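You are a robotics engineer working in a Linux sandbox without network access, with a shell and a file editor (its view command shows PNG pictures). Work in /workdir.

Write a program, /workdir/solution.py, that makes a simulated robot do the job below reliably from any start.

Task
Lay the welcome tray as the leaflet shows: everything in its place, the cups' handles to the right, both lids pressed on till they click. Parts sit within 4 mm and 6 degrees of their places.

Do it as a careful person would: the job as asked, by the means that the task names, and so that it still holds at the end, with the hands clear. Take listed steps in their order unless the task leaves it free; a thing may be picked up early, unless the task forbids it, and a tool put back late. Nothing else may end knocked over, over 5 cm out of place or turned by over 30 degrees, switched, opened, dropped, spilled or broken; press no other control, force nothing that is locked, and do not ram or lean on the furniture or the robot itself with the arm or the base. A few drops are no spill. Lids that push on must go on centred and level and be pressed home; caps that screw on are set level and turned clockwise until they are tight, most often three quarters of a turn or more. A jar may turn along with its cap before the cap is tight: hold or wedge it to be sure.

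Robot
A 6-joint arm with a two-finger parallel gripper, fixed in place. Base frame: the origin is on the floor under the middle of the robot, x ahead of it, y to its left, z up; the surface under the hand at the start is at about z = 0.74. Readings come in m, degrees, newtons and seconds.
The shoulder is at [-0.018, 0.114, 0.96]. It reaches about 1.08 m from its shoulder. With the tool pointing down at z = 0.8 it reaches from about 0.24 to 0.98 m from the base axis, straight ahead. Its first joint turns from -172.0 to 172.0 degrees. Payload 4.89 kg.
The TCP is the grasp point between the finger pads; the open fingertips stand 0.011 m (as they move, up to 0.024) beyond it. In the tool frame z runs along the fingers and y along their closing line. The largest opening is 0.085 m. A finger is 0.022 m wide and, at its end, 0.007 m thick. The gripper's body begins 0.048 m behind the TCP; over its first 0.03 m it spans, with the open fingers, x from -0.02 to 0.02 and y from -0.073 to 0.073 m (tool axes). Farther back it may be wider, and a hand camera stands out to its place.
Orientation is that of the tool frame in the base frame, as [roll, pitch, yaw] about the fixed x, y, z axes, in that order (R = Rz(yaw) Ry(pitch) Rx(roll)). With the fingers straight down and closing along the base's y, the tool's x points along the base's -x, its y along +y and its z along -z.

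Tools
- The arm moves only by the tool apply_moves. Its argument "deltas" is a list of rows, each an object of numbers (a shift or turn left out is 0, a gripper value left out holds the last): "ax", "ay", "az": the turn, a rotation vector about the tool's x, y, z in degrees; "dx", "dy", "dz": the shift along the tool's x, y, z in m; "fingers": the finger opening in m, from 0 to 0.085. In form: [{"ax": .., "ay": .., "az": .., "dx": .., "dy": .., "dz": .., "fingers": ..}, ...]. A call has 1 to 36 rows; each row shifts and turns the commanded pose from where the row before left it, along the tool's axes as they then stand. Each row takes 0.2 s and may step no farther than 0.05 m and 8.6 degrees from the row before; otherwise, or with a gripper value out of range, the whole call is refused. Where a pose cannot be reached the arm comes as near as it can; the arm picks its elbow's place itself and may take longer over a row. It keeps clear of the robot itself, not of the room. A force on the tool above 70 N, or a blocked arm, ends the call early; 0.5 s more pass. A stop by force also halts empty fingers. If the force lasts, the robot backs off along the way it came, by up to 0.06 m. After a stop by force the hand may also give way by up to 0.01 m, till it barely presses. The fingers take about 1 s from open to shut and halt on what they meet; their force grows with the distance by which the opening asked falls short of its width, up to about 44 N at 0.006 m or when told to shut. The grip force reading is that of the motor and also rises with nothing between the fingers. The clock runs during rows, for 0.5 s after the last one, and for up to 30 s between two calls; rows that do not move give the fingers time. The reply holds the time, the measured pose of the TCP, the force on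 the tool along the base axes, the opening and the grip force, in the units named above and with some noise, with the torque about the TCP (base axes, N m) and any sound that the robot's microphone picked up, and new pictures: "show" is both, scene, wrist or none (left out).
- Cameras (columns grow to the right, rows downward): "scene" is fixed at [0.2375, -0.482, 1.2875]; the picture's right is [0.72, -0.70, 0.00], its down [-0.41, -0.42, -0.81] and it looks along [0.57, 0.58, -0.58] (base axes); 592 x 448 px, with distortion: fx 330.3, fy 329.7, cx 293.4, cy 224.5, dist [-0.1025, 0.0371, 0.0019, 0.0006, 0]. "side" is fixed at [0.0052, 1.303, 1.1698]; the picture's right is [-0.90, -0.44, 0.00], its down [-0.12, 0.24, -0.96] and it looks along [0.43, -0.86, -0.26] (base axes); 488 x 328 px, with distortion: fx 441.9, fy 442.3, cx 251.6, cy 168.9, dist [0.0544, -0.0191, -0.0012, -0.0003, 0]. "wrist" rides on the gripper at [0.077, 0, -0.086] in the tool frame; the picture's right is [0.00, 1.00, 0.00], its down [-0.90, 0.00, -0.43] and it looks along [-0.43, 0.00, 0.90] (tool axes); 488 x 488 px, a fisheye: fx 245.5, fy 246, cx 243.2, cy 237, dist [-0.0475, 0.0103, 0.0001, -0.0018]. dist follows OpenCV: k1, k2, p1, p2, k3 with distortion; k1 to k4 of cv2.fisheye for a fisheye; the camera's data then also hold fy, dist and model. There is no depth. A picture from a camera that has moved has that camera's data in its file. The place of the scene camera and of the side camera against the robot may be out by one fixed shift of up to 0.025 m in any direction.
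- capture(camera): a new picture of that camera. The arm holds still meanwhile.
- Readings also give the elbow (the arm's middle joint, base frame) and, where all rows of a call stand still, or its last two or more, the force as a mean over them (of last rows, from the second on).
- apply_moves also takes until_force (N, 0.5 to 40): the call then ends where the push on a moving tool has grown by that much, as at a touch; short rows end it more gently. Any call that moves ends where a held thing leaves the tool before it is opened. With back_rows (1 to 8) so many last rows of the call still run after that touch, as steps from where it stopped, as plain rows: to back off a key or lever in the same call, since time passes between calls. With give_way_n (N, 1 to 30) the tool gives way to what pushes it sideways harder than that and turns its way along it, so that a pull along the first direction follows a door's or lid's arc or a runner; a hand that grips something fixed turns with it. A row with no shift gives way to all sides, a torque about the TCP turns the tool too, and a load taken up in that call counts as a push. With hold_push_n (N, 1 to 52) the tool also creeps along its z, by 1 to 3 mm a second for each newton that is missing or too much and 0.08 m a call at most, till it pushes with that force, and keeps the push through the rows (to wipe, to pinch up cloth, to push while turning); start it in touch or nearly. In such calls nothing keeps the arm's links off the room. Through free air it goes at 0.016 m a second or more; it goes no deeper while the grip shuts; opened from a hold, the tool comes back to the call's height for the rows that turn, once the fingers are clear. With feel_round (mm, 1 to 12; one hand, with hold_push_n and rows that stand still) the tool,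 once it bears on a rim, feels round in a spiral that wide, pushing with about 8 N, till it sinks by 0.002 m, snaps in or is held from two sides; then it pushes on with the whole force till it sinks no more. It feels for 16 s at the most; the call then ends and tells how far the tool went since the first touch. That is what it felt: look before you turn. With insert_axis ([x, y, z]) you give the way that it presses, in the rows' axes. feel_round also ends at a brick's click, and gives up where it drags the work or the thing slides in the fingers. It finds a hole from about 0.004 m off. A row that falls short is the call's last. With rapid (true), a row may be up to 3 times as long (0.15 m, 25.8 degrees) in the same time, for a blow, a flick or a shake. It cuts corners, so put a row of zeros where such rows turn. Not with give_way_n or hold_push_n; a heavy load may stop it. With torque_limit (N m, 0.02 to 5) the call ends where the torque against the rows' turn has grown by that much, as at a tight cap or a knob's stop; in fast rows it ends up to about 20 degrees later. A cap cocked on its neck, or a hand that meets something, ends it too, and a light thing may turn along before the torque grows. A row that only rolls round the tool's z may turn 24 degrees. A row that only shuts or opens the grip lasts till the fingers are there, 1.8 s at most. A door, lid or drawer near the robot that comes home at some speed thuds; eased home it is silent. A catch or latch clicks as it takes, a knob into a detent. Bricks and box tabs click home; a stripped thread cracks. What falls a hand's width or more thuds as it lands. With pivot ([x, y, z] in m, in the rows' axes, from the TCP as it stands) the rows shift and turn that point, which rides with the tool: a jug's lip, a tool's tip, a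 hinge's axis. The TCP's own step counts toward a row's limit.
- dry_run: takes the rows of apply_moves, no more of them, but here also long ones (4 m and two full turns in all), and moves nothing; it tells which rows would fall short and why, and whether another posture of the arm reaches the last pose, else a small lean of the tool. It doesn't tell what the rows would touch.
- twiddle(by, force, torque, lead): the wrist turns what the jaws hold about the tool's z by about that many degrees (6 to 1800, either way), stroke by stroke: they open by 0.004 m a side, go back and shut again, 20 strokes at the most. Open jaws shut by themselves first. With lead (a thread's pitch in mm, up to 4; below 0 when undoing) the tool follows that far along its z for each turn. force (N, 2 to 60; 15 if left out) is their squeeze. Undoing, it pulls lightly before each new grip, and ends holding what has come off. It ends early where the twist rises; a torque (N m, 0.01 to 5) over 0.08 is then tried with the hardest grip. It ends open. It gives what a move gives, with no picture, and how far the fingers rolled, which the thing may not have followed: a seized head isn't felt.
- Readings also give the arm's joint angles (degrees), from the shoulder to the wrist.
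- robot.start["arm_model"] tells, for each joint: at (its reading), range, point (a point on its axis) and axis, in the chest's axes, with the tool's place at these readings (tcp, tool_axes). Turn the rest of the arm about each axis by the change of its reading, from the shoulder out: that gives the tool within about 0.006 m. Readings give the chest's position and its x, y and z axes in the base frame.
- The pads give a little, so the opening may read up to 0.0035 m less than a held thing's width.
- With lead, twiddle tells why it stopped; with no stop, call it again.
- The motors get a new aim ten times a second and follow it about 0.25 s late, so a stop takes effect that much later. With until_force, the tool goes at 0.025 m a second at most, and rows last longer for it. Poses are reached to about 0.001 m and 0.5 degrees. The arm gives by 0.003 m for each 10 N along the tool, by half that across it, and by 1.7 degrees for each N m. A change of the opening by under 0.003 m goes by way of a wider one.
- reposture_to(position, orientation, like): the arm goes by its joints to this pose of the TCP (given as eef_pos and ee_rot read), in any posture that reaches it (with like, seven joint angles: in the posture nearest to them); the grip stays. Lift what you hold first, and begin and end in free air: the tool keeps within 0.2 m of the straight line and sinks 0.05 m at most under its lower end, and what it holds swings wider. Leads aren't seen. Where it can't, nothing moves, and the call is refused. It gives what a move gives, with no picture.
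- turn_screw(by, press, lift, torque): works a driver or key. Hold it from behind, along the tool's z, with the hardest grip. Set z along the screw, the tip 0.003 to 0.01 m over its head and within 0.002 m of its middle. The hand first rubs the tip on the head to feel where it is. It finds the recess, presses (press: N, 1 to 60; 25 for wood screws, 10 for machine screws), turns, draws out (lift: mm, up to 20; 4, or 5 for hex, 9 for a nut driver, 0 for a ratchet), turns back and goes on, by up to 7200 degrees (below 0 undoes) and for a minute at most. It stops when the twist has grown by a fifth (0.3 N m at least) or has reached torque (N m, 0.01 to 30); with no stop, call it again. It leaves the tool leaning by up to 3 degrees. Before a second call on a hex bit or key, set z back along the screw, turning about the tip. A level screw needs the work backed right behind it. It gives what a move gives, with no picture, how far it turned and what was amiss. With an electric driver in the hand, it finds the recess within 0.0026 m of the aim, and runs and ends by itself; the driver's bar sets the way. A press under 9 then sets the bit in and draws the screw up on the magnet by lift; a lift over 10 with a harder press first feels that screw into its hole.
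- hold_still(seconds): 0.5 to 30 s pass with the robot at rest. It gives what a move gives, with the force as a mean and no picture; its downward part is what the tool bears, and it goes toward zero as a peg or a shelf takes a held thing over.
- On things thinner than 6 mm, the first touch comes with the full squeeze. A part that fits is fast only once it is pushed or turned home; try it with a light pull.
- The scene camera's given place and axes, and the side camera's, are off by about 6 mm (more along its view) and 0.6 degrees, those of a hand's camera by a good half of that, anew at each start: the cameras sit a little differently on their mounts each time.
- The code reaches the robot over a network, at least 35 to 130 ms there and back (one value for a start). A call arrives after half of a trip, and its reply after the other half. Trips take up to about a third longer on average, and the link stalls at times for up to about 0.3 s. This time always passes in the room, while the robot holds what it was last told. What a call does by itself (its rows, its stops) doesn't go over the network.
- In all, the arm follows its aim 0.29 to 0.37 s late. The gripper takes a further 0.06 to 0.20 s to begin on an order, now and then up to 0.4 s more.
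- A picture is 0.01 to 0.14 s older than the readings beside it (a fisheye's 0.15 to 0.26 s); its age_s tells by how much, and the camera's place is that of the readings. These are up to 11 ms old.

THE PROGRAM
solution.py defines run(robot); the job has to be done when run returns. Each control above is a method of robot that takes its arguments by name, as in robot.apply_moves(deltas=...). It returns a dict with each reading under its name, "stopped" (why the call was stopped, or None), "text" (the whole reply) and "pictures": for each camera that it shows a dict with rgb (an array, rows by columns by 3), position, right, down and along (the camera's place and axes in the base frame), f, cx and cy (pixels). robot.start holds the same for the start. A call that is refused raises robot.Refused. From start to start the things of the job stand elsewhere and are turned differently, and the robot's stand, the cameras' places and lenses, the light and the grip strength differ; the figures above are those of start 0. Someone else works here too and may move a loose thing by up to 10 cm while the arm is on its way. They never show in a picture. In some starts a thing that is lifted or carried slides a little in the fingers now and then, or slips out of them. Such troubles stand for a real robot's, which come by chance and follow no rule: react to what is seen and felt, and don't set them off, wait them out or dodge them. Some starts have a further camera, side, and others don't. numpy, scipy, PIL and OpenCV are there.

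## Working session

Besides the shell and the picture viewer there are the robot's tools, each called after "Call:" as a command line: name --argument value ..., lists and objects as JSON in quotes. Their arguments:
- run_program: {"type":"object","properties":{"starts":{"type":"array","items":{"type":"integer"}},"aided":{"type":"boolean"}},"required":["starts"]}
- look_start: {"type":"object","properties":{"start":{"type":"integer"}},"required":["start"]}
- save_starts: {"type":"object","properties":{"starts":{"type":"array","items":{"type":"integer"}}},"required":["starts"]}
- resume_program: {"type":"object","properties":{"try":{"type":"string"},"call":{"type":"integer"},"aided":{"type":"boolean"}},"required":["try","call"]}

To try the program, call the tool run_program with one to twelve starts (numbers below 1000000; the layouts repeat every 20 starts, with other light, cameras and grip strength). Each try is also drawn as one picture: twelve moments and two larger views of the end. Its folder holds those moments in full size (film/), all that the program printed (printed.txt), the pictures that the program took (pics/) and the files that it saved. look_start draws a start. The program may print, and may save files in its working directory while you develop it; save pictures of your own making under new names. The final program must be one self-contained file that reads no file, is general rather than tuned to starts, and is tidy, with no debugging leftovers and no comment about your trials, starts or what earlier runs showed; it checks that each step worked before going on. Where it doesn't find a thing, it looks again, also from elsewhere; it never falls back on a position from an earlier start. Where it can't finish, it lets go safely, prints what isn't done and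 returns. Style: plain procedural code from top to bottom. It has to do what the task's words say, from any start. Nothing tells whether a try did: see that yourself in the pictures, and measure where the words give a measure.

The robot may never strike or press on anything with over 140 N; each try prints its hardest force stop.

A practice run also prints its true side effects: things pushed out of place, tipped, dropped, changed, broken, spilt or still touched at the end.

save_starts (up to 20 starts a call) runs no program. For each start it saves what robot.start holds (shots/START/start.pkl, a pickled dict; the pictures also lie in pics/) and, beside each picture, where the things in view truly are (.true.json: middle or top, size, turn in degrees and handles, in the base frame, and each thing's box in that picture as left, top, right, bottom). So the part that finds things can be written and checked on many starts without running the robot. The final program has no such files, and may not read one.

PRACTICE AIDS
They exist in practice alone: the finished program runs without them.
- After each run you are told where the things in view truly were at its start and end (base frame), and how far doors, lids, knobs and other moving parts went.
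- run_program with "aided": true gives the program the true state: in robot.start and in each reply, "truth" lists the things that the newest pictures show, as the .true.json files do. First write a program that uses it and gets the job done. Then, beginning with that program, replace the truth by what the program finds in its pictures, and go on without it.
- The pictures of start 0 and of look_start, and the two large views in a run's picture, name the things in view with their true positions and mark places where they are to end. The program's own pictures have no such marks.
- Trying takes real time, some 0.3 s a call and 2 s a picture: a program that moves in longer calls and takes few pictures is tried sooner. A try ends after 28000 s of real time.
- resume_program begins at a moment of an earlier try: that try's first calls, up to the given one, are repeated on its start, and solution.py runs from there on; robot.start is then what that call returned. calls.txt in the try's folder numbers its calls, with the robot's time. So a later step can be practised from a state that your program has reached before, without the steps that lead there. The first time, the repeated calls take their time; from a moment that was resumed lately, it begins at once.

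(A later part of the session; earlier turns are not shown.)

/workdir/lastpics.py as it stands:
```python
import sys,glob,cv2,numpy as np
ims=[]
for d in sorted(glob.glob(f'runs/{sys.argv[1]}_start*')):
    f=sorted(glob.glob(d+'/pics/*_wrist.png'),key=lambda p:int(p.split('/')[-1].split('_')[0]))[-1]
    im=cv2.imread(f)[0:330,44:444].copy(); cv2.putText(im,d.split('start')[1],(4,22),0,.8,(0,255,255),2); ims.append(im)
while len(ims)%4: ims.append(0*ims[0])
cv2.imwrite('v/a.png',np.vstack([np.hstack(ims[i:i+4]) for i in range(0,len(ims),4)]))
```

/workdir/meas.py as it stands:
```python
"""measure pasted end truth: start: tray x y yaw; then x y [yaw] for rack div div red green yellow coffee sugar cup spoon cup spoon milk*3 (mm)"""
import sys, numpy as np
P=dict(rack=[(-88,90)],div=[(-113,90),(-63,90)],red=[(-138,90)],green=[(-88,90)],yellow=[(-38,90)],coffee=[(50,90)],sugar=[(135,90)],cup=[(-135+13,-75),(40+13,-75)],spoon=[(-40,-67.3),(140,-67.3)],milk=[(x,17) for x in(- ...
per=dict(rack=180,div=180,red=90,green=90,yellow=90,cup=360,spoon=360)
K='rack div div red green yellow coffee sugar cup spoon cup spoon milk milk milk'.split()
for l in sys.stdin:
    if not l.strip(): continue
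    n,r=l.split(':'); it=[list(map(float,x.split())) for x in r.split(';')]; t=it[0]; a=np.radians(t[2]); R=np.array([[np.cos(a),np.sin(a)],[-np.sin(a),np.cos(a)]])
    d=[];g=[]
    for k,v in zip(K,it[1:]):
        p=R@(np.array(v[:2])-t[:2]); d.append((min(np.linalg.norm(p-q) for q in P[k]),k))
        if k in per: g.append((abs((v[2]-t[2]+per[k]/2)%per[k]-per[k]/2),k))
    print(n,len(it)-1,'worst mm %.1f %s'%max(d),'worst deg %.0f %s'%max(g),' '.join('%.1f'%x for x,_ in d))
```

View /workdir/v/a.png

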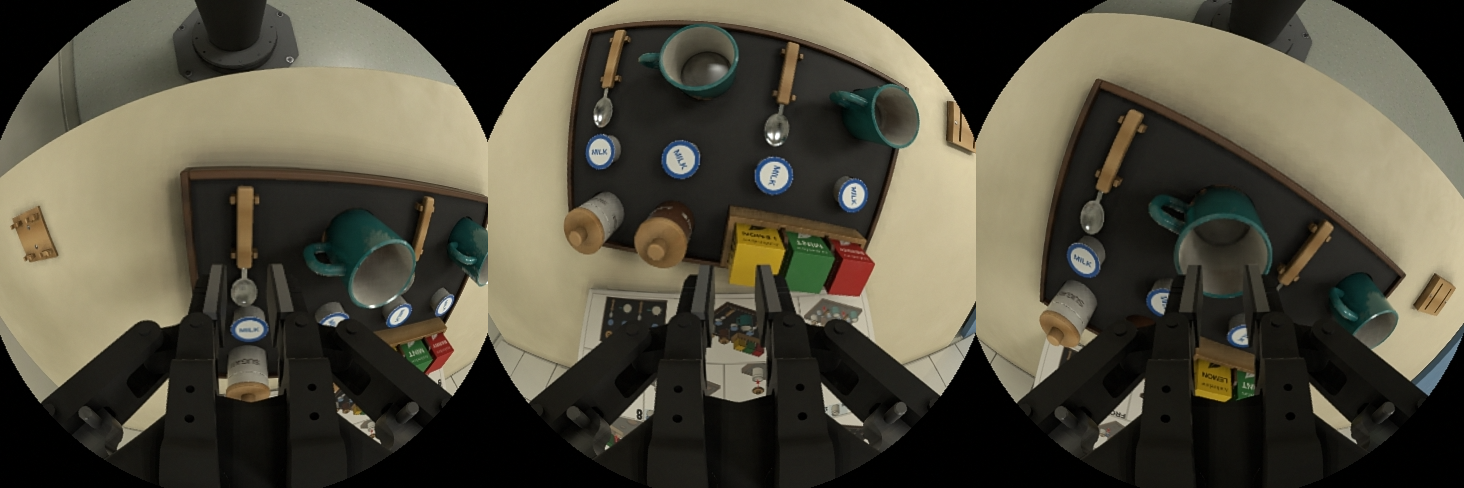

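Call:
run_program --starts '[74,75,76,77,78,79,80,81,82,83]'

```text
start 74: the program ran to its end; ended at 782 s after 438 calls; force stops 0; side effects: none; picture: runs/026_start74/film.png
truly, at the start (base frame, m): walnut tray middle [0.588, 0.14, 0.753], turned -94.0 degrees; tea rack middle [0.671, 0.434, 0.758], turned 174.0 degrees; divider middle [0.519, 0.559, 0.771], turned -90.0 degrees; divider middle [0.519, 0.511, 0.771], turned -90.0 degrees; red tea pack middle [0.716, 0.527, 0.776], turned -171.0 degrees; green tea pack middle [0.604, 0.586, 0.776], turned -36.0 degrees; yellow tea pack middle [0.646, 0.677, 0.776], turned -145.0 degrees; brown coffee canister middle [0.846, -0.142, 0.77], turned 172.0 degrees; white sugar canister middle [0.598, -0.125, 0.77], turned 178.0 degrees; teal cup middle [0.707, -0.138, 0.776], turned -70.0 degrees; wood-handled spoon middle [0.482, -0.198, 0.754], turned -90.0 degrees; teal cup middle [0.637, -0.291, 0.776], turned 58.0 degrees; wood-handled spoon middle [0.482, -0.242, 0.754], turned -90.0 degrees; milk portion middle [0.4, 0.112, 0.754], turned 4.0 degrees; milk portion middle [0.446, 0.604, 0.754], turned -103.0 degrees; milk portion middle [0.428, 0.481, 0.754], turned 34.0 degrees
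truly, at the end (base frame, m): walnut tray middle [0.588, 0.14, 0.753], turned -94.0 degrees; tea rack middle [0.686, 0.222, 0.766], turned -94.0 degrees; divider middle [0.684, 0.197, 0.779], turned -94.0 degrees; divider middle [0.688, 0.247, 0.779], turned -94.0 degrees; red tea pack middle [0.689, 0.273, 0.788], turned -94.0 degrees; green tea pack middle [0.685, 0.22, 0.788], turned -5.0 degrees; yellow tea pack middle [0.682, 0.173, 0.788], turned -94.0 degrees; brown coffee canister middle [0.675, 0.084, 0.778], turned -162.0 degrees; white sugar canister middle [0.668, -0.002, 0.778], turned -169.0 degrees; teal cup middle [0.509, 0.092, 0.784], turned -95.0 degrees; wood-handled spoon middle [0.525, 0.185, 0.766], turned -94.0 degrees; teal cup middle [0.523, 0.266, 0.784], turned -93.0 degrees; wood-handled spoon middle [0.511, 0.005, 0.766], turned -94.0 degrees; milk portion middle [0.614, 0.273, 0.762], turned 14.0 degrees; milk portion middle [0.594, 0.004, 0.762], turned -167.0 degrees; milk portion middle [0.607, 0.184, 0.762], turned 0.0 degrees
lid: it slipped out of the fingers
The tray is laid.

start 75: the program ran to its end; ended at 756 s after 392 calls; force stops 0; side effects: none; picture: runs/026_start75/film.png
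truly, at the start (base frame, m): walnut tray middle [0.572, 0.156, 0.753], turned 81.0 degrees; tea rack middle [0.624, 0.512, 0.758], turned -83.0 degrees; divider middle [0.519, 0.559, 0.771], turned -90.0 degrees; divider middle [0.519, 0.511, 0.771], turned -90.0 degrees; red tea pack middle [0.425, 0.453, 0.776], turned 69.0 degrees; green tea pack middle [0.516, 0.43, 0.776], turned 179.0 degrees; yellow tea pack middle [0.732, 0.452, 0.776], turned -146.0 degrees; brown coffee canister middle [0.632, -0.286, 0.77], turned -116.0 degrees; white sugar canister middle [0.676, -0.109, 0.77], turned 11.0 degrees; teal cup middle [0.769, -0.144, 0.776], turned -4.0 degrees; wood-handled spoon middle [0.482, -0.198, 0.754], turned -90.0 degrees; teal cup middle [0.761, -0.308, 0.776], turned -144.0 degrees; wood-handled spoon middle [0.482, -0.242, 0.754], turned -90.0 degrees; milk portion middle [0.834, 0.585, 0.754], turned -42.0 degrees; milk portion middle [0.548, 0.641, 0.754], turned 12.0 degrees; milk portion middle [0.434, 0.557, 0.754], turned 10.0 degrees
truly, at the end (base frame, m): walnut tray middle [0.572, 0.156, 0.753], turned 81.0 degrees; tea rack middle [0.47, 0.081, 0.766], turned -99.0 degrees; divider middle [0.475, 0.106, 0.779], turned -99.0 degrees; divider middle [0.467, 0.057, 0.779], turned -99.0 degrees; red tea pack middle [0.464, 0.032, 0.788], turned -99.0 degrees; green tea pack middle [0.471, 0.082, 0.788], turned -99.0 degrees; yellow tea pack middle [0.478, 0.129, 0.788], turned -99.0 degrees; brown coffee canister middle [0.49, 0.218, 0.778], turned -65.0 degrees; white sugar canister middle [0.504, 0.303, 0.778], turned 47.0 degrees; teal cup middle [0.626, 0.024, 0.784], turned 82.0 degrees; wood-handled spoon middle [0.632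, 0.105, 0.766], turned 81.0 degrees; teal cup middle [0.654, 0.197, 0.784], turned 82.0 degrees; wood-handled spoon middle [0.661, 0.282, 0.766], turned 81.0 degrees; milk portion middle [0.574, 0.291, 0.762], turned -65.0 degrees; milk portion middle [0.563, 0.203, 0.762], turned -27.0 degrees; milk portion middle [0.534, 0.024, 0.762], turned -43.0 degrees
The tray is laid.

start 76: the program ran to its end; ended at 792 s after 440 calls; force stops 0; side effects: none; picture: runs/026_start76/film.png
truly, at the start (base frame, m): walnut tray middle [0.603, 0.092, 0.753], turned -88.0 degrees; tea rack middle [0.655, 0.431, 0.758], turned 108.0 degrees; divider middle [0.519, 0.509, 0.771], turned -90.0 degrees; divider middle [0.519, 0.461, 0.771], turned -90.0 degrees; red tea pack middle [0.876, 0.426, 0.776], turned -155.0 degrees; green tea pack middle [0.786, 0.4, 0.776], turned 139.0 degrees; yellow tea pack middle [0.707, 0.589, 0.776], turned -35.0 degrees; brown coffee canister middle [0.791, -0.156, 0.77], turned 106.0 degrees; white sugar canister middle [0.47, -0.398, 0.77], turned -13.0 degrees; teal cup middle [0.612, -0.198, 0.776], turned -74.0 degrees; wood-handled spoon middle [0.482, -0.248, 0.754], turned -90.0 degrees; teal cup middle [0.656, -0.361, 0.776], turned -9.0 degrees; wood-handled spoon middle [0.482, -0.292, 0.754], turned -90.0 degrees; milk portion middle [0.407, 0.164, 0.754], turned -7.0 degrees; milk portion middle [0.463, 0.608, 0.754], turned 142.0 degrees; milk portion middle [0.541, 0.389, 0.754], turned -29.0 degrees
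truly, at the end (base frame, m): walnut tray middle [0.603, 0.092, 0.753], turned -88.0 degrees; tea rack middle [0.691, 0.183, 0.766], turned 92.0 degrees; divider middle [0.691, 0.158, 0.779], turned -88.0 degrees; divider middle [0.689, 0.208, 0.779], turned -88.0 degrees; red tea pack middle [0.689, 0.233, 0.788], turned -88.0 degrees; green tea pack middle [0.69, 0.183, 0.788], turned -178.0 degrees; yellow tea pack middle [0.692, 0.132, 0.788], turned -179.0 degrees; brown coffee canister middle [0.695, 0.045, 0.778], turned 108.0 degrees; white sugar canister middle [0.698, -0.041, 0.778], turned 38.0 degrees; teal cup middle [0.524, 0.211, 0.784], turned -88.0 degrees; wood-handled spoon middle [0.536, 0.129, 0.766], turned -88.0 degrees; teal cup middle [0.529, 0.035, 0.784], turned -89.0 degrees; wood-handled spoon middle [0.541, -0.051, 0.766], turned -89.0 degrees; milk portion middle [0.615, 0.226, 0.762], turned 9.0 degrees; milk portion middle [0.625, -0.042, 0.762], turned 85.0 degrees; milk portion middle [0.622, 0.048, 0.762], turned -72.0 degrees
divider: it slipped out of the fingers
The tray is laid.

start 77: the program ran to its end; ended at 732 s after 413 calls; force stops 0; side effects: none; picture: runs/026_start77/film.png
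truly, at the start (base frame, m): walnut tray middle [0.599, 0.094, 0.753], turned -87.0 degrees; tea rack middle [0.604, 0.597, 0.758], turned 57.0 degrees; divider middle [0.519, 0.459, 0.771], turned -90.0 degrees; divider middle [0.519, 0.411, 0.771], turned -90.0 degrees; red tea pack middle [0.661, 0.46, 0.776], turned 29.0 degrees; green tea pack middle [0.822, 0.368, 0.776], turned -6.0 degrees; yellow tea pack middle [0.831, 0.509, 0.776], turned -178.0 degrees; brown coffee canister middle [0.488, -0.417, 0.77], turned -103.0 degrees; white sugar canister middle [0.603, -0.255, 0.77], turned -83.0 degrees; teal cup middle [0.733, -0.199, 0.776], turned -114.0 degrees; wood-handled spoon middle [0.482, -0.298, 0.754], turned -90.0 degrees; teal cup middle [0.61, -0.404, 0.776], turned -3.0 degrees; wood-handled spoon middle [0.482, -0.342, 0.754], turned -90.0 degrees; milk portion middle [0.467, 0.356, 0.754], turned 41.0 degrees; milk portion middle [0.398, 0.295, 0.754], turned -132.0 degrees; milk portion middle [0.686, 0.392, 0.754], turned 160.0 degrees
truly, at the end (base frame, m): walnut tray middle [0.599, 0.094, 0.753], turned -87.0 degrees; tea rack middle [0.686, 0.186, 0.766], turned 93.0 degrees; divider middle [0.688, 0.161, 0.779], turned -87.0 degrees; divider middle [0.685, 0.211, 0.779], turned -87.0 degrees; red tea pack middle [0.682, 0.236, 0.788], turned 93.0 degrees; green tea pack middle [0.685, 0.187, 0.788], turned 3.0 degrees; yellow tea pack middle [0.689, 0.134, 0.788], turned 92.0 degrees; brown coffee canister middle [0.69, 0.048, 0.778], turned -55.0 degrees; white sugar canister middle [0.696, -0.038, 0.778], turned -50.0 degrees; teal cup middle [0.528, 0.036, 0.784], turned -88.0 degrees; wood-handled spoon middle [0.531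, 0.129, 0.766], turned -87.0 degrees; teal cup middle [0.518, 0.211, 0.784], turned -86.0 degrees; wood-handled spoon middle [0.539, -0.05, 0.766], turned -88.0 degrees; milk portion middle [0.618, 0.05, 0.762], turned -1.0 degrees; milk portion middle [0.61, 0.229, 0.762], turned -160.0 degrees; milk portion middle [0.623, -0.039, 0.762], turned 133.0 degrees
rack: something has shifted
The tray is laid.

start 78: the program ran to its end; ended at 766 s after 412 calls; force stops 0; side effects: none; picture: runs/026_start78/film.png
truly, at the start (base frame, m): walnut tray middle [0.628, 0.105, 0.753], turned 90.0 degrees; tea rack middle [0.718, 0.427, 0.758], turned -99.0 degrees; divider middle [0.619, 0.509, 0.771], turned -90.0 degrees; divider middle [0.619, 0.461, 0.771], turned -90.0 degrees; red tea pack middle [0.959, 0.462, 0.776], turned -56.0 degrees; green tea pack middle [0.856, 0.279, 0.776], turned -5.0 degrees; yellow tea pack middle [0.932, 0.383, 0.776], turned 13.0 degrees; brown coffee canister middle [0.647, -0.409, 0.77], turned -95.0 degrees; white sugar canister middle [0.967, -0.172, 0.77], turned 37.0 degrees; teal cup middle [0.825, -0.176, 0.776], turned -85.0 degrees; wood-handled spoon middle [0.582, -0.248, 0.754], turned -90.0 degrees; teal cup middle [0.802, -0.301, 0.776], turned 112.0 degrees; wood-handled spoon middle [0.582, -0.292, 0.754], turned -90.0 degrees; milk portion middle [0.681, 0.643, 0.754], turned 126.0 degrees; milk portion middle [0.628, 0.386, 0.754], turned 126.0 degrees; milk portion middle [0.819, 0.47, 0.754], turned 57.0 degrees
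truly, at the end (base frame, m): walnut tray middle [0.628, 0.105, 0.753], turned 90.0 degrees; tea rack middle [0.538, 0.016, 0.766], turned 90.0 degrees; divider middle [0.538, 0.041, 0.779], turned -90.0 degrees; divider middle [0.539, -0.009, 0.779], turned -89.0 degrees; red tea pack middle [0.538, -0.033, 0.788], turned 180.0 degrees; green tea pack middle [0.539, 0.017, 0.788], turned -90.0 degrees; yellow tea pack middle [0.538, 0.066, 0.788], turned -90.0 degrees; brown coffee canister middle [0.538, 0.154, 0.778], turned -50.0 degrees; white sugar canister middle [0.538, 0.239, 0.778], turned 37.0 degrees; teal cup middle [0.703, -0.015, 0.784], turned 89.0 degrees; wood-handled spoon middle [0.696, 0.066, 0.766], turned 90.0 degrees; teal cup middle [0.702, 0.16, 0.784], turned 91.0 degrees; wood-handled spoon middle [0.694, 0.245, 0.766], turned 90.0 degrees; milk portion middle [0.61, 0.24, 0.762], turned 112.0 degrees; milk portion middle [0.611, -0.03, 0.762], turned 82.0 degrees; milk portion middle [0.61, 0.15, 0.762], turned 28.0 degrees
The tray is laid.

start 79: the program ran to its end; ended at 884 s after 492 calls; force stops 0; side effects: none; picture: runs/026_start79/film.png
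truly, at the start (base frame, m): walnut tray middle [0.584, 0.108, 0.753], turned -87.0 degrees; tea rack middle [0.453, 0.616, 0.758], turned 170.0 degrees; divider middle [0.519, 0.509, 0.771], turned -90.0 degrees; divider middle [0.519, 0.461, 0.771], turned -90.0 degrees; red tea pack middle [0.668, 0.518, 0.776], turned -141.0 degrees; green tea pack middle [0.777, 0.376, 0.776], turned 165.0 degrees; yellow tea pack middle [0.593, 0.537, 0.776], turned -73.0 degrees; brown coffee canister middle [0.816, -0.276, 0.77], turned -35.0 degrees; white sugar canister middle [0.553, -0.347, 0.77], turned 87.0 degrees; teal cup middle [0.793, -0.179, 0.776], turned -5.0 degrees; wood-handled spoon middle [0.482, -0.248, 0.754], turned -90.0 degrees; teal cup middle [0.652, -0.186, 0.776], turned 99.0 degrees; wood-handled spoon middle [0.482, -0.292, 0.754], turned -90.0 degrees; milk portion middle [0.662, 0.362, 0.754], turned 172.0 degrees; milk portion middle [0.674, 0.432, 0.754], turned 48.0 degrees; milk portion middle [0.411, 0.348, 0.754], turned -169.0 degrees
truly, at the end (base frame, m): walnut tray middle [0.584, 0.108, 0.753], turned -87.0 degrees; tea rack middle [0.669, 0.201, 0.766], turned -86.0 degrees; divider middle [0.671, 0.176, 0.779], turned -86.0 degrees; divider middle [0.668, 0.226, 0.779], turned -86.0 degrees; red tea pack middle [0.666, 0.25, 0.788], turned -86.0 degrees; green tea pack middle [0.67, 0.201, 0.788], turned -86.0 degrees; yellow tea pack middle [0.673, 0.152, 0.788], turned -177.0 degrees; brown coffee canister middle [0.677, 0.063, 0.778], turned -16.0 degrees; white sugar canister middle [0.681, -0.021, 0.778], turned 120.0 degrees; teal cup middle [0.513, 0.05, 0.784], turned -87.0 degrees; wood-handled spoon middle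 [0.515, 0.144, 0.766], turned -87.0 degrees; teal cup middle [0.502, 0.224, 0.784], turned -88.0 degrees; wood-handled spoon middle [0.526, -0.036, 0.766], turned -87.0 degrees; milk portion middle [0.604, 0.064, 0.762], turned 140.0 degrees; milk portion middle [0.609, -0.025, 0.762], turned 7.0 degrees; milk portion middle [0.592, 0.243, 0.762], turned 180.0 degrees
divider: it did not go in
The tray is laid.

start 80: the program ran to its end; ended at 740 s after 409 calls; force stops 0; side effects: none; picture: runs/026_start80/film.png
truly, at the start (base frame, m): walnut tray middle [0.59, 0.099, 0.753], turned -87.0 degrees; tea rack middle [0.873, 0.454, 0.758], turned -145.0 degrees; divider middle [0.519, 0.509, 0.771], turned -90.0 degrees; divider middle [0.519, 0.461, 0.771], turned -90.0 degrees; red tea pack middle [0.514, 0.394, 0.776], turned -165.0 degrees; green tea pack middle [0.63, 0.399, 0.776], turned 171.0 degrees; yellow tea pack middle [0.461, 0.606, 0.776], turned -176.0 degrees; brown coffee canister middle [0.686, -0.397, 0.77], turned 34.0 degrees; white sugar canister middle [0.603, -0.275, 0.77], turned -20.0 degrees; teal cup middle [0.644, -0.197, 0.776], turned 2.0 degrees; wood-handled spoon middle [0.482, -0.248, 0.754], turned -90.0 degrees; teal cup middle [0.721, -0.292, 0.776], turned -87.0 degrees; wood-handled spoon middle [0.482, -0.292, 0.754], turned -90.0 degrees; milk portion middle [0.41, 0.426, 0.754], turned -85.0 degrees; milk portion middle [0.398, 0.319, 0.754], turned 155.0 degrees; milk portion middle [0.389, 0.595, 0.754], turned 52.0 degrees
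truly, at the end (base frame, m): walnut tray middle [0.59, 0.099, 0.753], turned -87.0 degrees; tea rack middle [0.677, 0.191, 0.766], turned -87.0 degrees; divider middle [0.679, 0.166, 0.779], turned -87.0 degrees; divider middle [0.675, 0.216, 0.779], turned -87.0 degrees; red tea pack middle [0.674, 0.24, 0.788], turned -88.0 degrees; green tea pack middle [0.677, 0.191, 0.788], turned -88.0 degrees; yellow tea pack middle [0.679, 0.141, 0.788], turned 92.0 degrees; brown coffee canister middle [0.682, 0.052, 0.778], turned 66.0 degrees; white sugar canister middle [0.686, -0.033, 0.778], turned 28.0 degrees; teal cup middle [0.509, 0.217, 0.784], turned -88.0 degrees; wood-handled spoon middle [0.523, 0.136, 0.766], turned -87.0 degrees; teal cup middle [0.518, 0.041, 0.784], turned -88.0 degrees; wood-handled spoon middle [0.53, -0.044, 0.766], turned -87.0 degrees; milk portion middle [0.605, 0.144, 0.762], turned -118.0 degrees; milk portion middle [0.602, 0.235, 0.762], turned 143.0 degrees; milk portion middle [0.609, 0.054, 0.762], turned -5.0 degrees
The tray is laid.

start 81: the program ran to its end; ended at 846 s after 461 calls; force stops 0; side effects: none; picture: runs/026_start81/film.png
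truly, at the start (base frame, m): walnut tray middle [0.581, 0.058, 0.753], turned -89.0 degrees; tea rack middle [0.605, 0.407, 0.758], turned 81.0 degrees; divider middle [0.519, 0.459, 0.771], turned -90.0 degrees; divider middle [0.519, 0.411, 0.771], turned -90.0 degrees; red tea pack middle [0.835, 0.432, 0.776], turned 45.0 degrees; green tea pack middle [0.758, 0.365, 0.776], turned -36.0 degrees; yellow tea pack middle [0.639, 0.564, 0.776], turned -140.0 degrees; brown coffee canister middle [0.59, -0.315, 0.77], turned -122.0 degrees; white sugar canister middle [0.655, -0.212, 0.77], turned -116.0 degrees; teal cup middle [0.775, -0.236, 0.776], turned 167.0 degrees; wood-handled spoon middle [0.482, -0.298, 0.754], turned -90.0 degrees; teal cup middle [0.723, -0.425, 0.776], turned 174.0 degrees; wood-handled spoon middle [0.482, -0.342, 0.754], turned -90.0 degrees; milk portion middle [0.476, 0.519, 0.754], turned -154.0 degrees; milk portion middle [0.396, 0.192, 0.754], turned 120.0 degrees; milk portion middle [0.444, 0.327, 0.754], turned -150.0 degrees
truly, at the end (base frame, m): walnut tray middle [0.581, 0.058, 0.753], turned -89.0 degrees; tea rack middle [0.668, 0.149, 0.766], turned 91.0 degrees; divider middle [0.668, 0.125, 0.779], turned -88.0 degrees; divider middle [0.667, 0.174, 0.779], turned -89.0 degrees; red tea pack middle [0.668, 0.2, 0.788], turned 91.0 degrees; green tea pack middle [0.668, 0.15, 0.788], turned 1.0 degrees; yellow tea pack middle [0.669, 0.1, 0.788], turned 91.0 degrees; brown coffee canister middle [0.673, 0.011, 0.778], turned -90.0 degrees; white sugar canister middle [0.674, -0.074, 0.778], turned -98.0 degrees; teal cup middle [0.504, 0.178, 0.784], turned -90.0 degrees; wood-handled spoon middle [0.514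, 0.096, 0.766], turned -89.0 degrees; teal cup middle [0.508, 0.004, 0.784], turned -90.0 degrees; wood-handled spoon middle [0.516, -0.083, 0.766], turned -89.0 degrees; milk portion middle [0.599, 0.013, 0.762], turned 148.0 degrees; milk portion middle [0.595, 0.195, 0.762], turned 105.0 degrees; milk portion middle [0.598, 0.104, 0.762], turned -179.0 degrees
cup: it slipped out of the fingers
The tray is laid.

start 82: the program ran to its end; ended at 896 s after 499 calls; force stops 0; side effects: none; picture: runs/026_start82/film.png
truly, at the start (base frame, m): walnut tray middle [0.65, 0.162, 0.753], turned -93.0 degrees; tea rack middle [0.661, 0.481, 0.758], turned -92.0 degrees; divider middle [0.569, 0.559, 0.771], turned -90.0 degrees; divider middle [0.569, 0.511, 0.771], turned -90.0 degrees; red tea pack middle [0.825, 0.493, 0.776], turned 21.0 degrees; green tea pack middle [0.75, 0.418, 0.776], turned -37.0 degrees; yellow tea pack middle [0.617, 0.639, 0.776], turned -10.0 degrees; brown coffee canister middle [0.448, -0.011, 0.77], turned 94.0 degrees; white sugar canister middle [0.779, -0.271, 0.77], turned 37.0 degrees; teal cup middle [0.67, -0.167, 0.776], turned -99.0 degrees; wood-handled spoon middle [0.532, -0.198, 0.754], turned -90.0 degrees; teal cup middle [0.867, -0.151, 0.776], turned -71.0 degrees; wood-handled spoon middle [0.534, -0.243, 0.754], turned -90.0 degrees; milk portion middle [0.751, 0.527, 0.754], turned 121.0 degrees; milk portion middle [0.502, 0.643, 0.754], turned -7.0 degrees; milk portion middle [0.468, 0.197, 0.754], turned -98.0 degrees
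truly, at the end (base frame, m): walnut tray middle [0.65, 0.162, 0.753], turned -93.0 degrees; tea rack middle [0.745, 0.245, 0.766], turned -93.0 degrees; divider middle [0.744, 0.221, 0.779], turned -92.0 degrees; divider middle [0.746, 0.27, 0.779], turned -93.0 degrees; red tea pack middle [0.746, 0.294, 0.788], turned 87.0 degrees; green tea pack middle [0.745, 0.245, 0.788], turned -3.0 degrees; yellow tea pack middle [0.743, 0.197, 0.788], turned 87.0 degrees; brown coffee canister middle [0.737, 0.106, 0.778], turned 105.0 degrees; white sugar canister middle [0.734, 0.021, 0.778], turned 64.0 degrees; teal cup middle [0.581, 0.286, 0.784], turned -94.0 degrees; wood-handled spoon middle [0.586, 0.205, 0.766], turned -93.0 degrees; teal cup middle [0.571, 0.111, 0.784], turned -93.0 degrees; wood-handled spoon middle [0.578, 0.026, 0.766], turned -93.0 degrees; milk portion middle [0.659, 0.026, 0.762], turned 73.0 degrees; milk portion middle [0.666, 0.116, 0.762], turned -56.0 degrees; milk portion middle [0.674, 0.294, 0.762], turned -101.0 degrees
divider: it slipped out of the fingers
yellow pack: it slipped out of the fingers
milk: it slipped out of the fingers
The tray is laid.

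start 83: the program ran to its end; ended at 689 s after 391 calls; force stops 0; side effects: none; picture: runs/026_start83/film.png
truly, at the start (base frame, m): walnut tray middle [0.646, -0.291, 0.753], turned -89.0 degrees; tea rack middle [0.72, 0.025, 0.758], turned -84.0 degrees; divider middle [0.569, 0.109, 0.771], turned -90.0 degrees; divider middle [0.569, 0.061, 0.771], turned -90.0 degrees; red tea pack middle [0.876, 0.168, 0.776], turned 137.0 degrees; green tea pack middle [0.493, -0.057, 0.776], turned -90.0 degrees; yellow tea pack middle [0.638, 0.0, 0.776], turned -137.0 degrees; brown coffee canister middle [0.64, -0.682, 0.77], turned 180.0 degrees; white sugar canister middle [0.43, -0.437, 0.77], turned -73.0 degrees; teal cup middle [0.833, -0.584, 0.776], turned -101.0 degrees; wood-handled spoon middle [0.532, -0.648, 0.754], turned -90.0 degrees; teal cup middle [0.734, -0.664, 0.776], turned 107.0 degrees; wood-handled spoon middle [0.532, -0.692, 0.754], turned -90.0 degrees; milk portion middle [0.861, 0.016, 0.754], turned -150.0 degrees; milk portion middle [0.487, 0.071, 0.754], turned 114.0 degrees; milk portion middle [0.797, 0.064, 0.754], turned 4.0 degrees
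truly, at the end (base frame, m): walnut tray middle [0.646, -0.291, 0.753], turned -89.0 degrees; tea rack middle [0.735, -0.202, 0.766], turned -89.0 degrees; divider middle [0.735, -0.227, 0.779], turned -89.0 degrees; divider middle [0.734, -0.177, 0.779], turned -89.0 degrees; red tea pack middle [0.734, -0.151, 0.788], turned 91.0 degrees; green tea pack middle [0.735, -0.202, 0.788], turned -179.0 degrees; yellow tea pack middle [0.737, -0.252, 0.788], turned -179.0 degrees; brown coffee canister middle [0.737, -0.339, 0.778], turned -165.0 degrees; white sugar canister middle [0.738, -0.426, 0.778], turned -56.0 degrees; teal cup middle [0.572, -0.345, 0.784], turned -89.0 degrees; wood-handled spoon middle [0.58, -0.252, 0.766], turned -89.0 degrees; teal cup middle [0.571, -0.171, 0.784], turned -90.0 degrees; wood-handled spoon middle [0.581, -0.431, 0.766], turned -89.0 degrees; milk portion middle [0.665, -0.426, 0.762], turned -179.0 degrees; milk portion middle [0.661, -0.155, 0.762], turned 99.0 degrees; milk portion middle [0.664, -0.336, 0.762], turned -40.0 degrees
The tray is laid.
```

```bash
cd /workdir; cat > m026.txt <<'E'
74: 588 140 -94;686 222 -94;684 197 -94;688 247 -94;689 273 -94;685 220 -5;682 173 -94;675 84;668 -2;509 92 -95;525 185 -94;523 266 -93;511 5 -94;614 273;594 4;607 184
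75: 572 156 81;470 81 -99;475 106 -99;467 57 -99;464 32 -99;471 82 -99;478 129 -99;490 218;504 303;626 24 82;632 105 81;654 197 82;661 282 81;574 291;563 203;534 24
76: 603 92 -88;691 183 92;691 158 -88;689 208 -88;689 233 -88;690 183 -178;692 132 -179;695 45;698 -41;524 211 -88;536 129 -88;529 35 -89;541 -51 -89;615 226;625 -42;622 48
77: 599 94 -87;686 186 93;688 161 -87;685 211 -87;682 236 93;685 187 3;689 134 92;690 48;696 -38;528 36 -88;531 129 -87;518 211 -86;539 -50 -88;618 50;610 229;623 -39
78: 628 105 90;538 16 90;538 41 -90;539 -9 -89;538 -33 180;539 17 -90;538 66 -90;538 154;538 239;703 -15 89;696 66 90;702 160 91;694 245 90;610 240;611 -30;610 150
79: 584 108 -87;669 201 -86;671 176 -86;668 226 -86;666 250 -86;670 201 -86;673 152 -177;677 63;681 -21;513 50 -87;515 144 -87;502 224 -88;526 -36 -87;604 64;609 -25;592 243
80: 590 99 -87;677 191 -87;679 166 -87;675 216 -87;674 240 -88;677 191 -88;679 141 92;682 52;686 -33;509 217 -88;523 136 -87;518 41 -88;530 -44 -87;605 144;602 235;609 54
81: 581 58 -89;668 149 91;668 125 -88;667 174 -89;668 200 91;668 150 1;669 100 91;673 11;674 -74;504 178 -90;514 96 -89;508 4 -90;516 -83 -89;599 13;595 195;598 104
82: 650 162 -93;745 245 -93;744 221 -92;746 270 -93;746 294 87;745 245 -3;743 197 87;737 106;734 21;581 286 -94;586 205 -93;571 111 -93;578 26 -93;659 26;666 116;674 294
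83: 646 -291 -89;735 -202 -89;735 -227 -89;734 -177 -89;734 -151 91;735 -202 -179;737 -252 -179;737 -339;738 -426;572 -345 -89;580 -252 -89;571 -171 -90;581 -431 -89;665 -426;661 -155;664 -336
E
python3 meas.py < m026.txt | cut -c1-48; python3 lastpics.py 026; head -c 600 runs/026_start79/calls.txt; cmp solution.py runs/026_start79/solution.py && echo identical
```

```text
74 15 worst mm 2.4 div worst deg 1 green 2.1 1.9
75 15 worst mm 3.6 yellow worst deg 1 cup 2.3 2.
76 15 worst mm 1.8 spoon worst deg 1 yellow 1.1 
77 15 worst mm 3.4 yellow worst deg 1 yellow 1.8
78 15 worst mm 2.2 cup worst deg 1 div 1.0 1.0 1
79 15 worst mm 2.0 cup worst deg 1 red 0.5 0.6 0
80 15 worst mm 2.5 div worst deg 1 yellow 1.8 2.
81 15 worst mm 3.1 div worst deg 1 div 2.0 3.1 2
82 15 worst mm 2.6 spoon worst deg 1 div 0.5 1.1
83 15 worst mm 2.2 cup worst deg 1 cup 0.8 0.6 0
1 1.5 s apply_moves
2 2.7 s apply_moves
3 5.5 s apply_moves
4 6.6 s apply_moves
5 9.4 s apply_moves
6 10.6 s apply_moves
7 15.7 s apply_moves
8 16.8 s apply_moves
9 20.1 s apply_moves
10 21.2 s apply_moves
11 24.4 s apply_moves
12 25.6 s apply_moves
13 28.9 s apply_moves
14 30.1 s apply_moves
15 35.0 s apply_moves
16 36.2 s apply_moves
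17 38.5 s apply_moves
18 39.7 s apply_moves
19 44.8 s apply_moves
20 46.0 s apply_moves
21 48.0 s apply_moves
22 49.1 s apply_moves
23 62.6 s apply_moves
24 64.4 s apply_moves
25 65.6 s apply_moves
26 66.6 s apply_moves
27 70.5 s apply_moves
28 71.4 s apply_moveidentical
```

View /workdir/v/a.png

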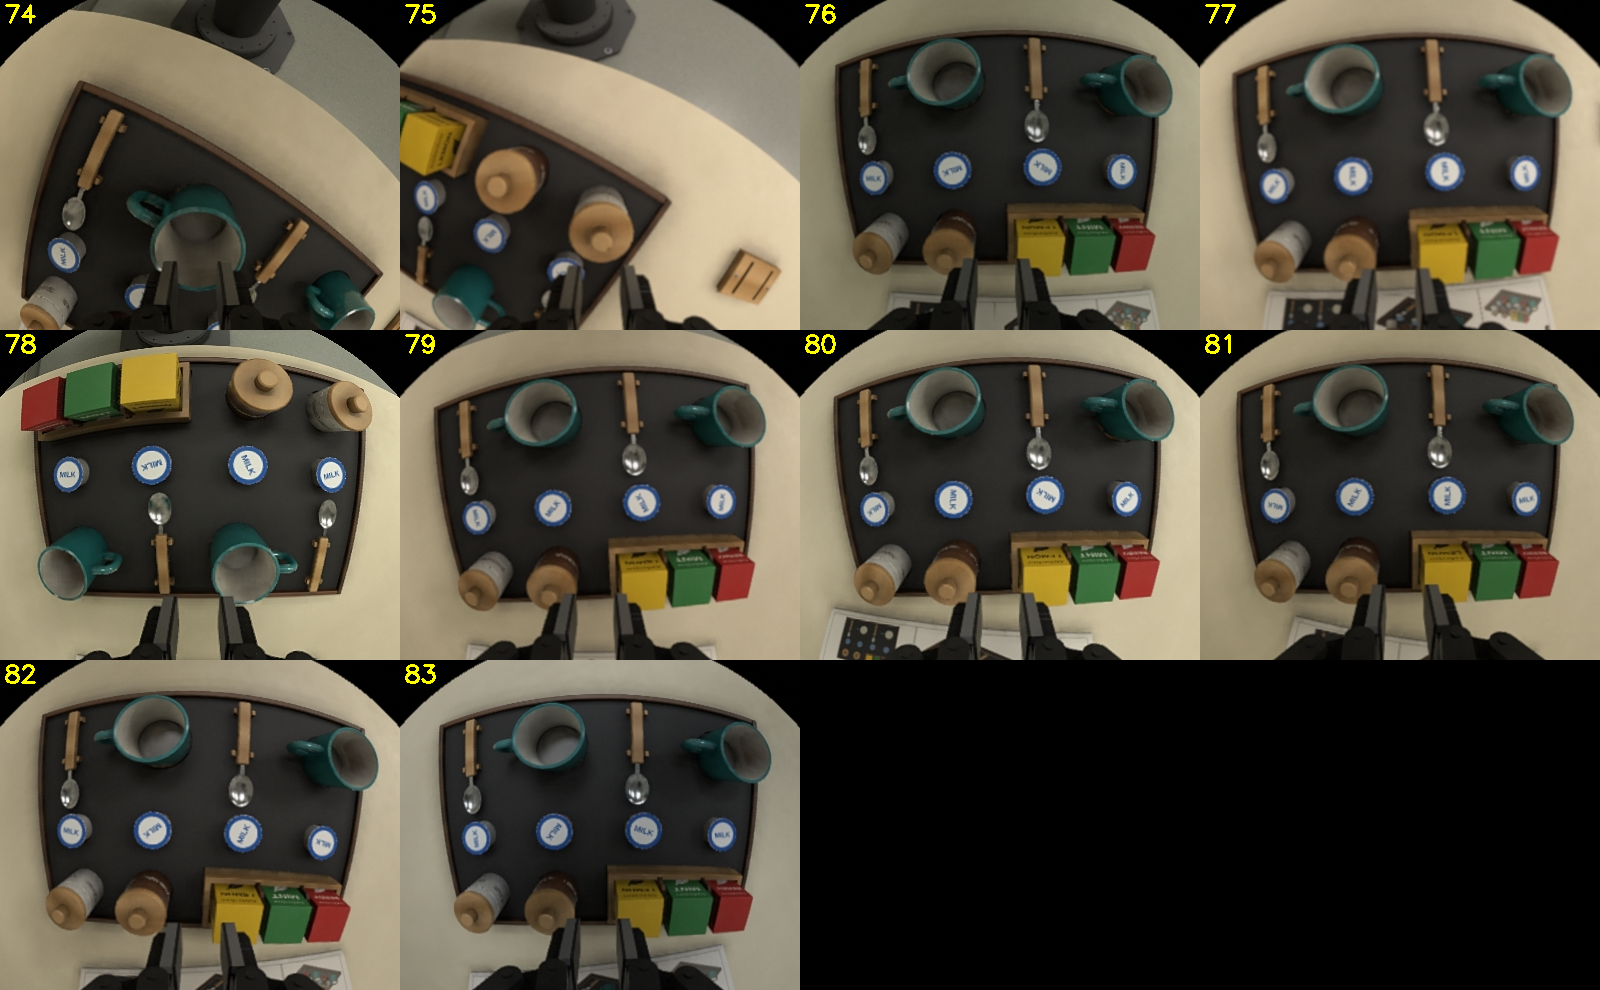

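```bash
cd /workdir; python3 - <<'E'
import cv2,glob,numpy as np
rows=[np.hstack([cv2.imread(x)[:340] for x in sorted(glob.glob(f'/workdir/runs/026_start{n}/pics/*_wrist.png'))[-3:-1]]) for n in (74,75)]
cv2.imwrite('/workdir/v/a.png',np.vstack(rows))
E
grep -nE "open\(|pickle|truth|imwrite|import |sleep|\btrial|\brun [0-9]|start [0-9]|debug|TODO" solution.py; grep -n "print(" solution.py; awk 'length > 120' solution.py | wc -l; wc -l solution.py; cat runs/025_*/printed.txt runs/026_*/printed.txt | sed 's/.*: //' | sort | uniq -c; grep -l slipped runs/02[56]_*/printed.txt | wc -l
```

```text
10:import cv2
11:import numpy as np
12:from scipy.spatial.transform import Rotation
1737:        print(f"While setting it down: {setback}")
1795:            print(f"{step['kind']}: {setback}")
1811:        print(f"Giving up: {trouble}")
1814:    print("Not done: " + ", ".join(left) if left else "The tray is laid.")
0
1814 solution.py
     20 The tray is laid.
      1 it did not go in
     15 it slipped out of the fingers
      1 something has been moved
      2 something has shifted
      2 the fingers missed it
      2 the hand touched something
7
```

View /workdir/v/a.png

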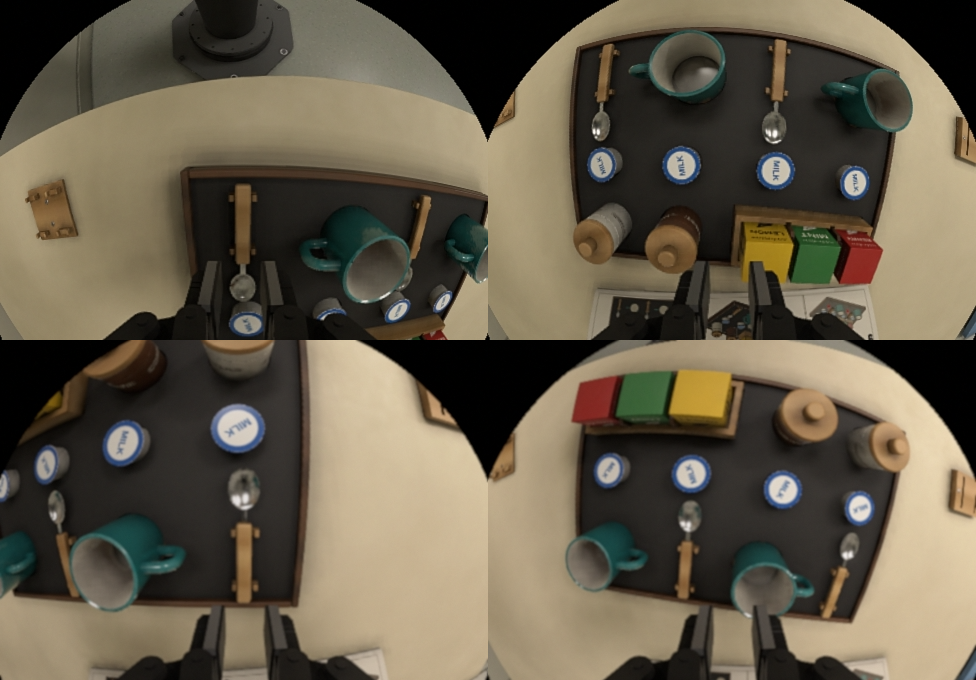

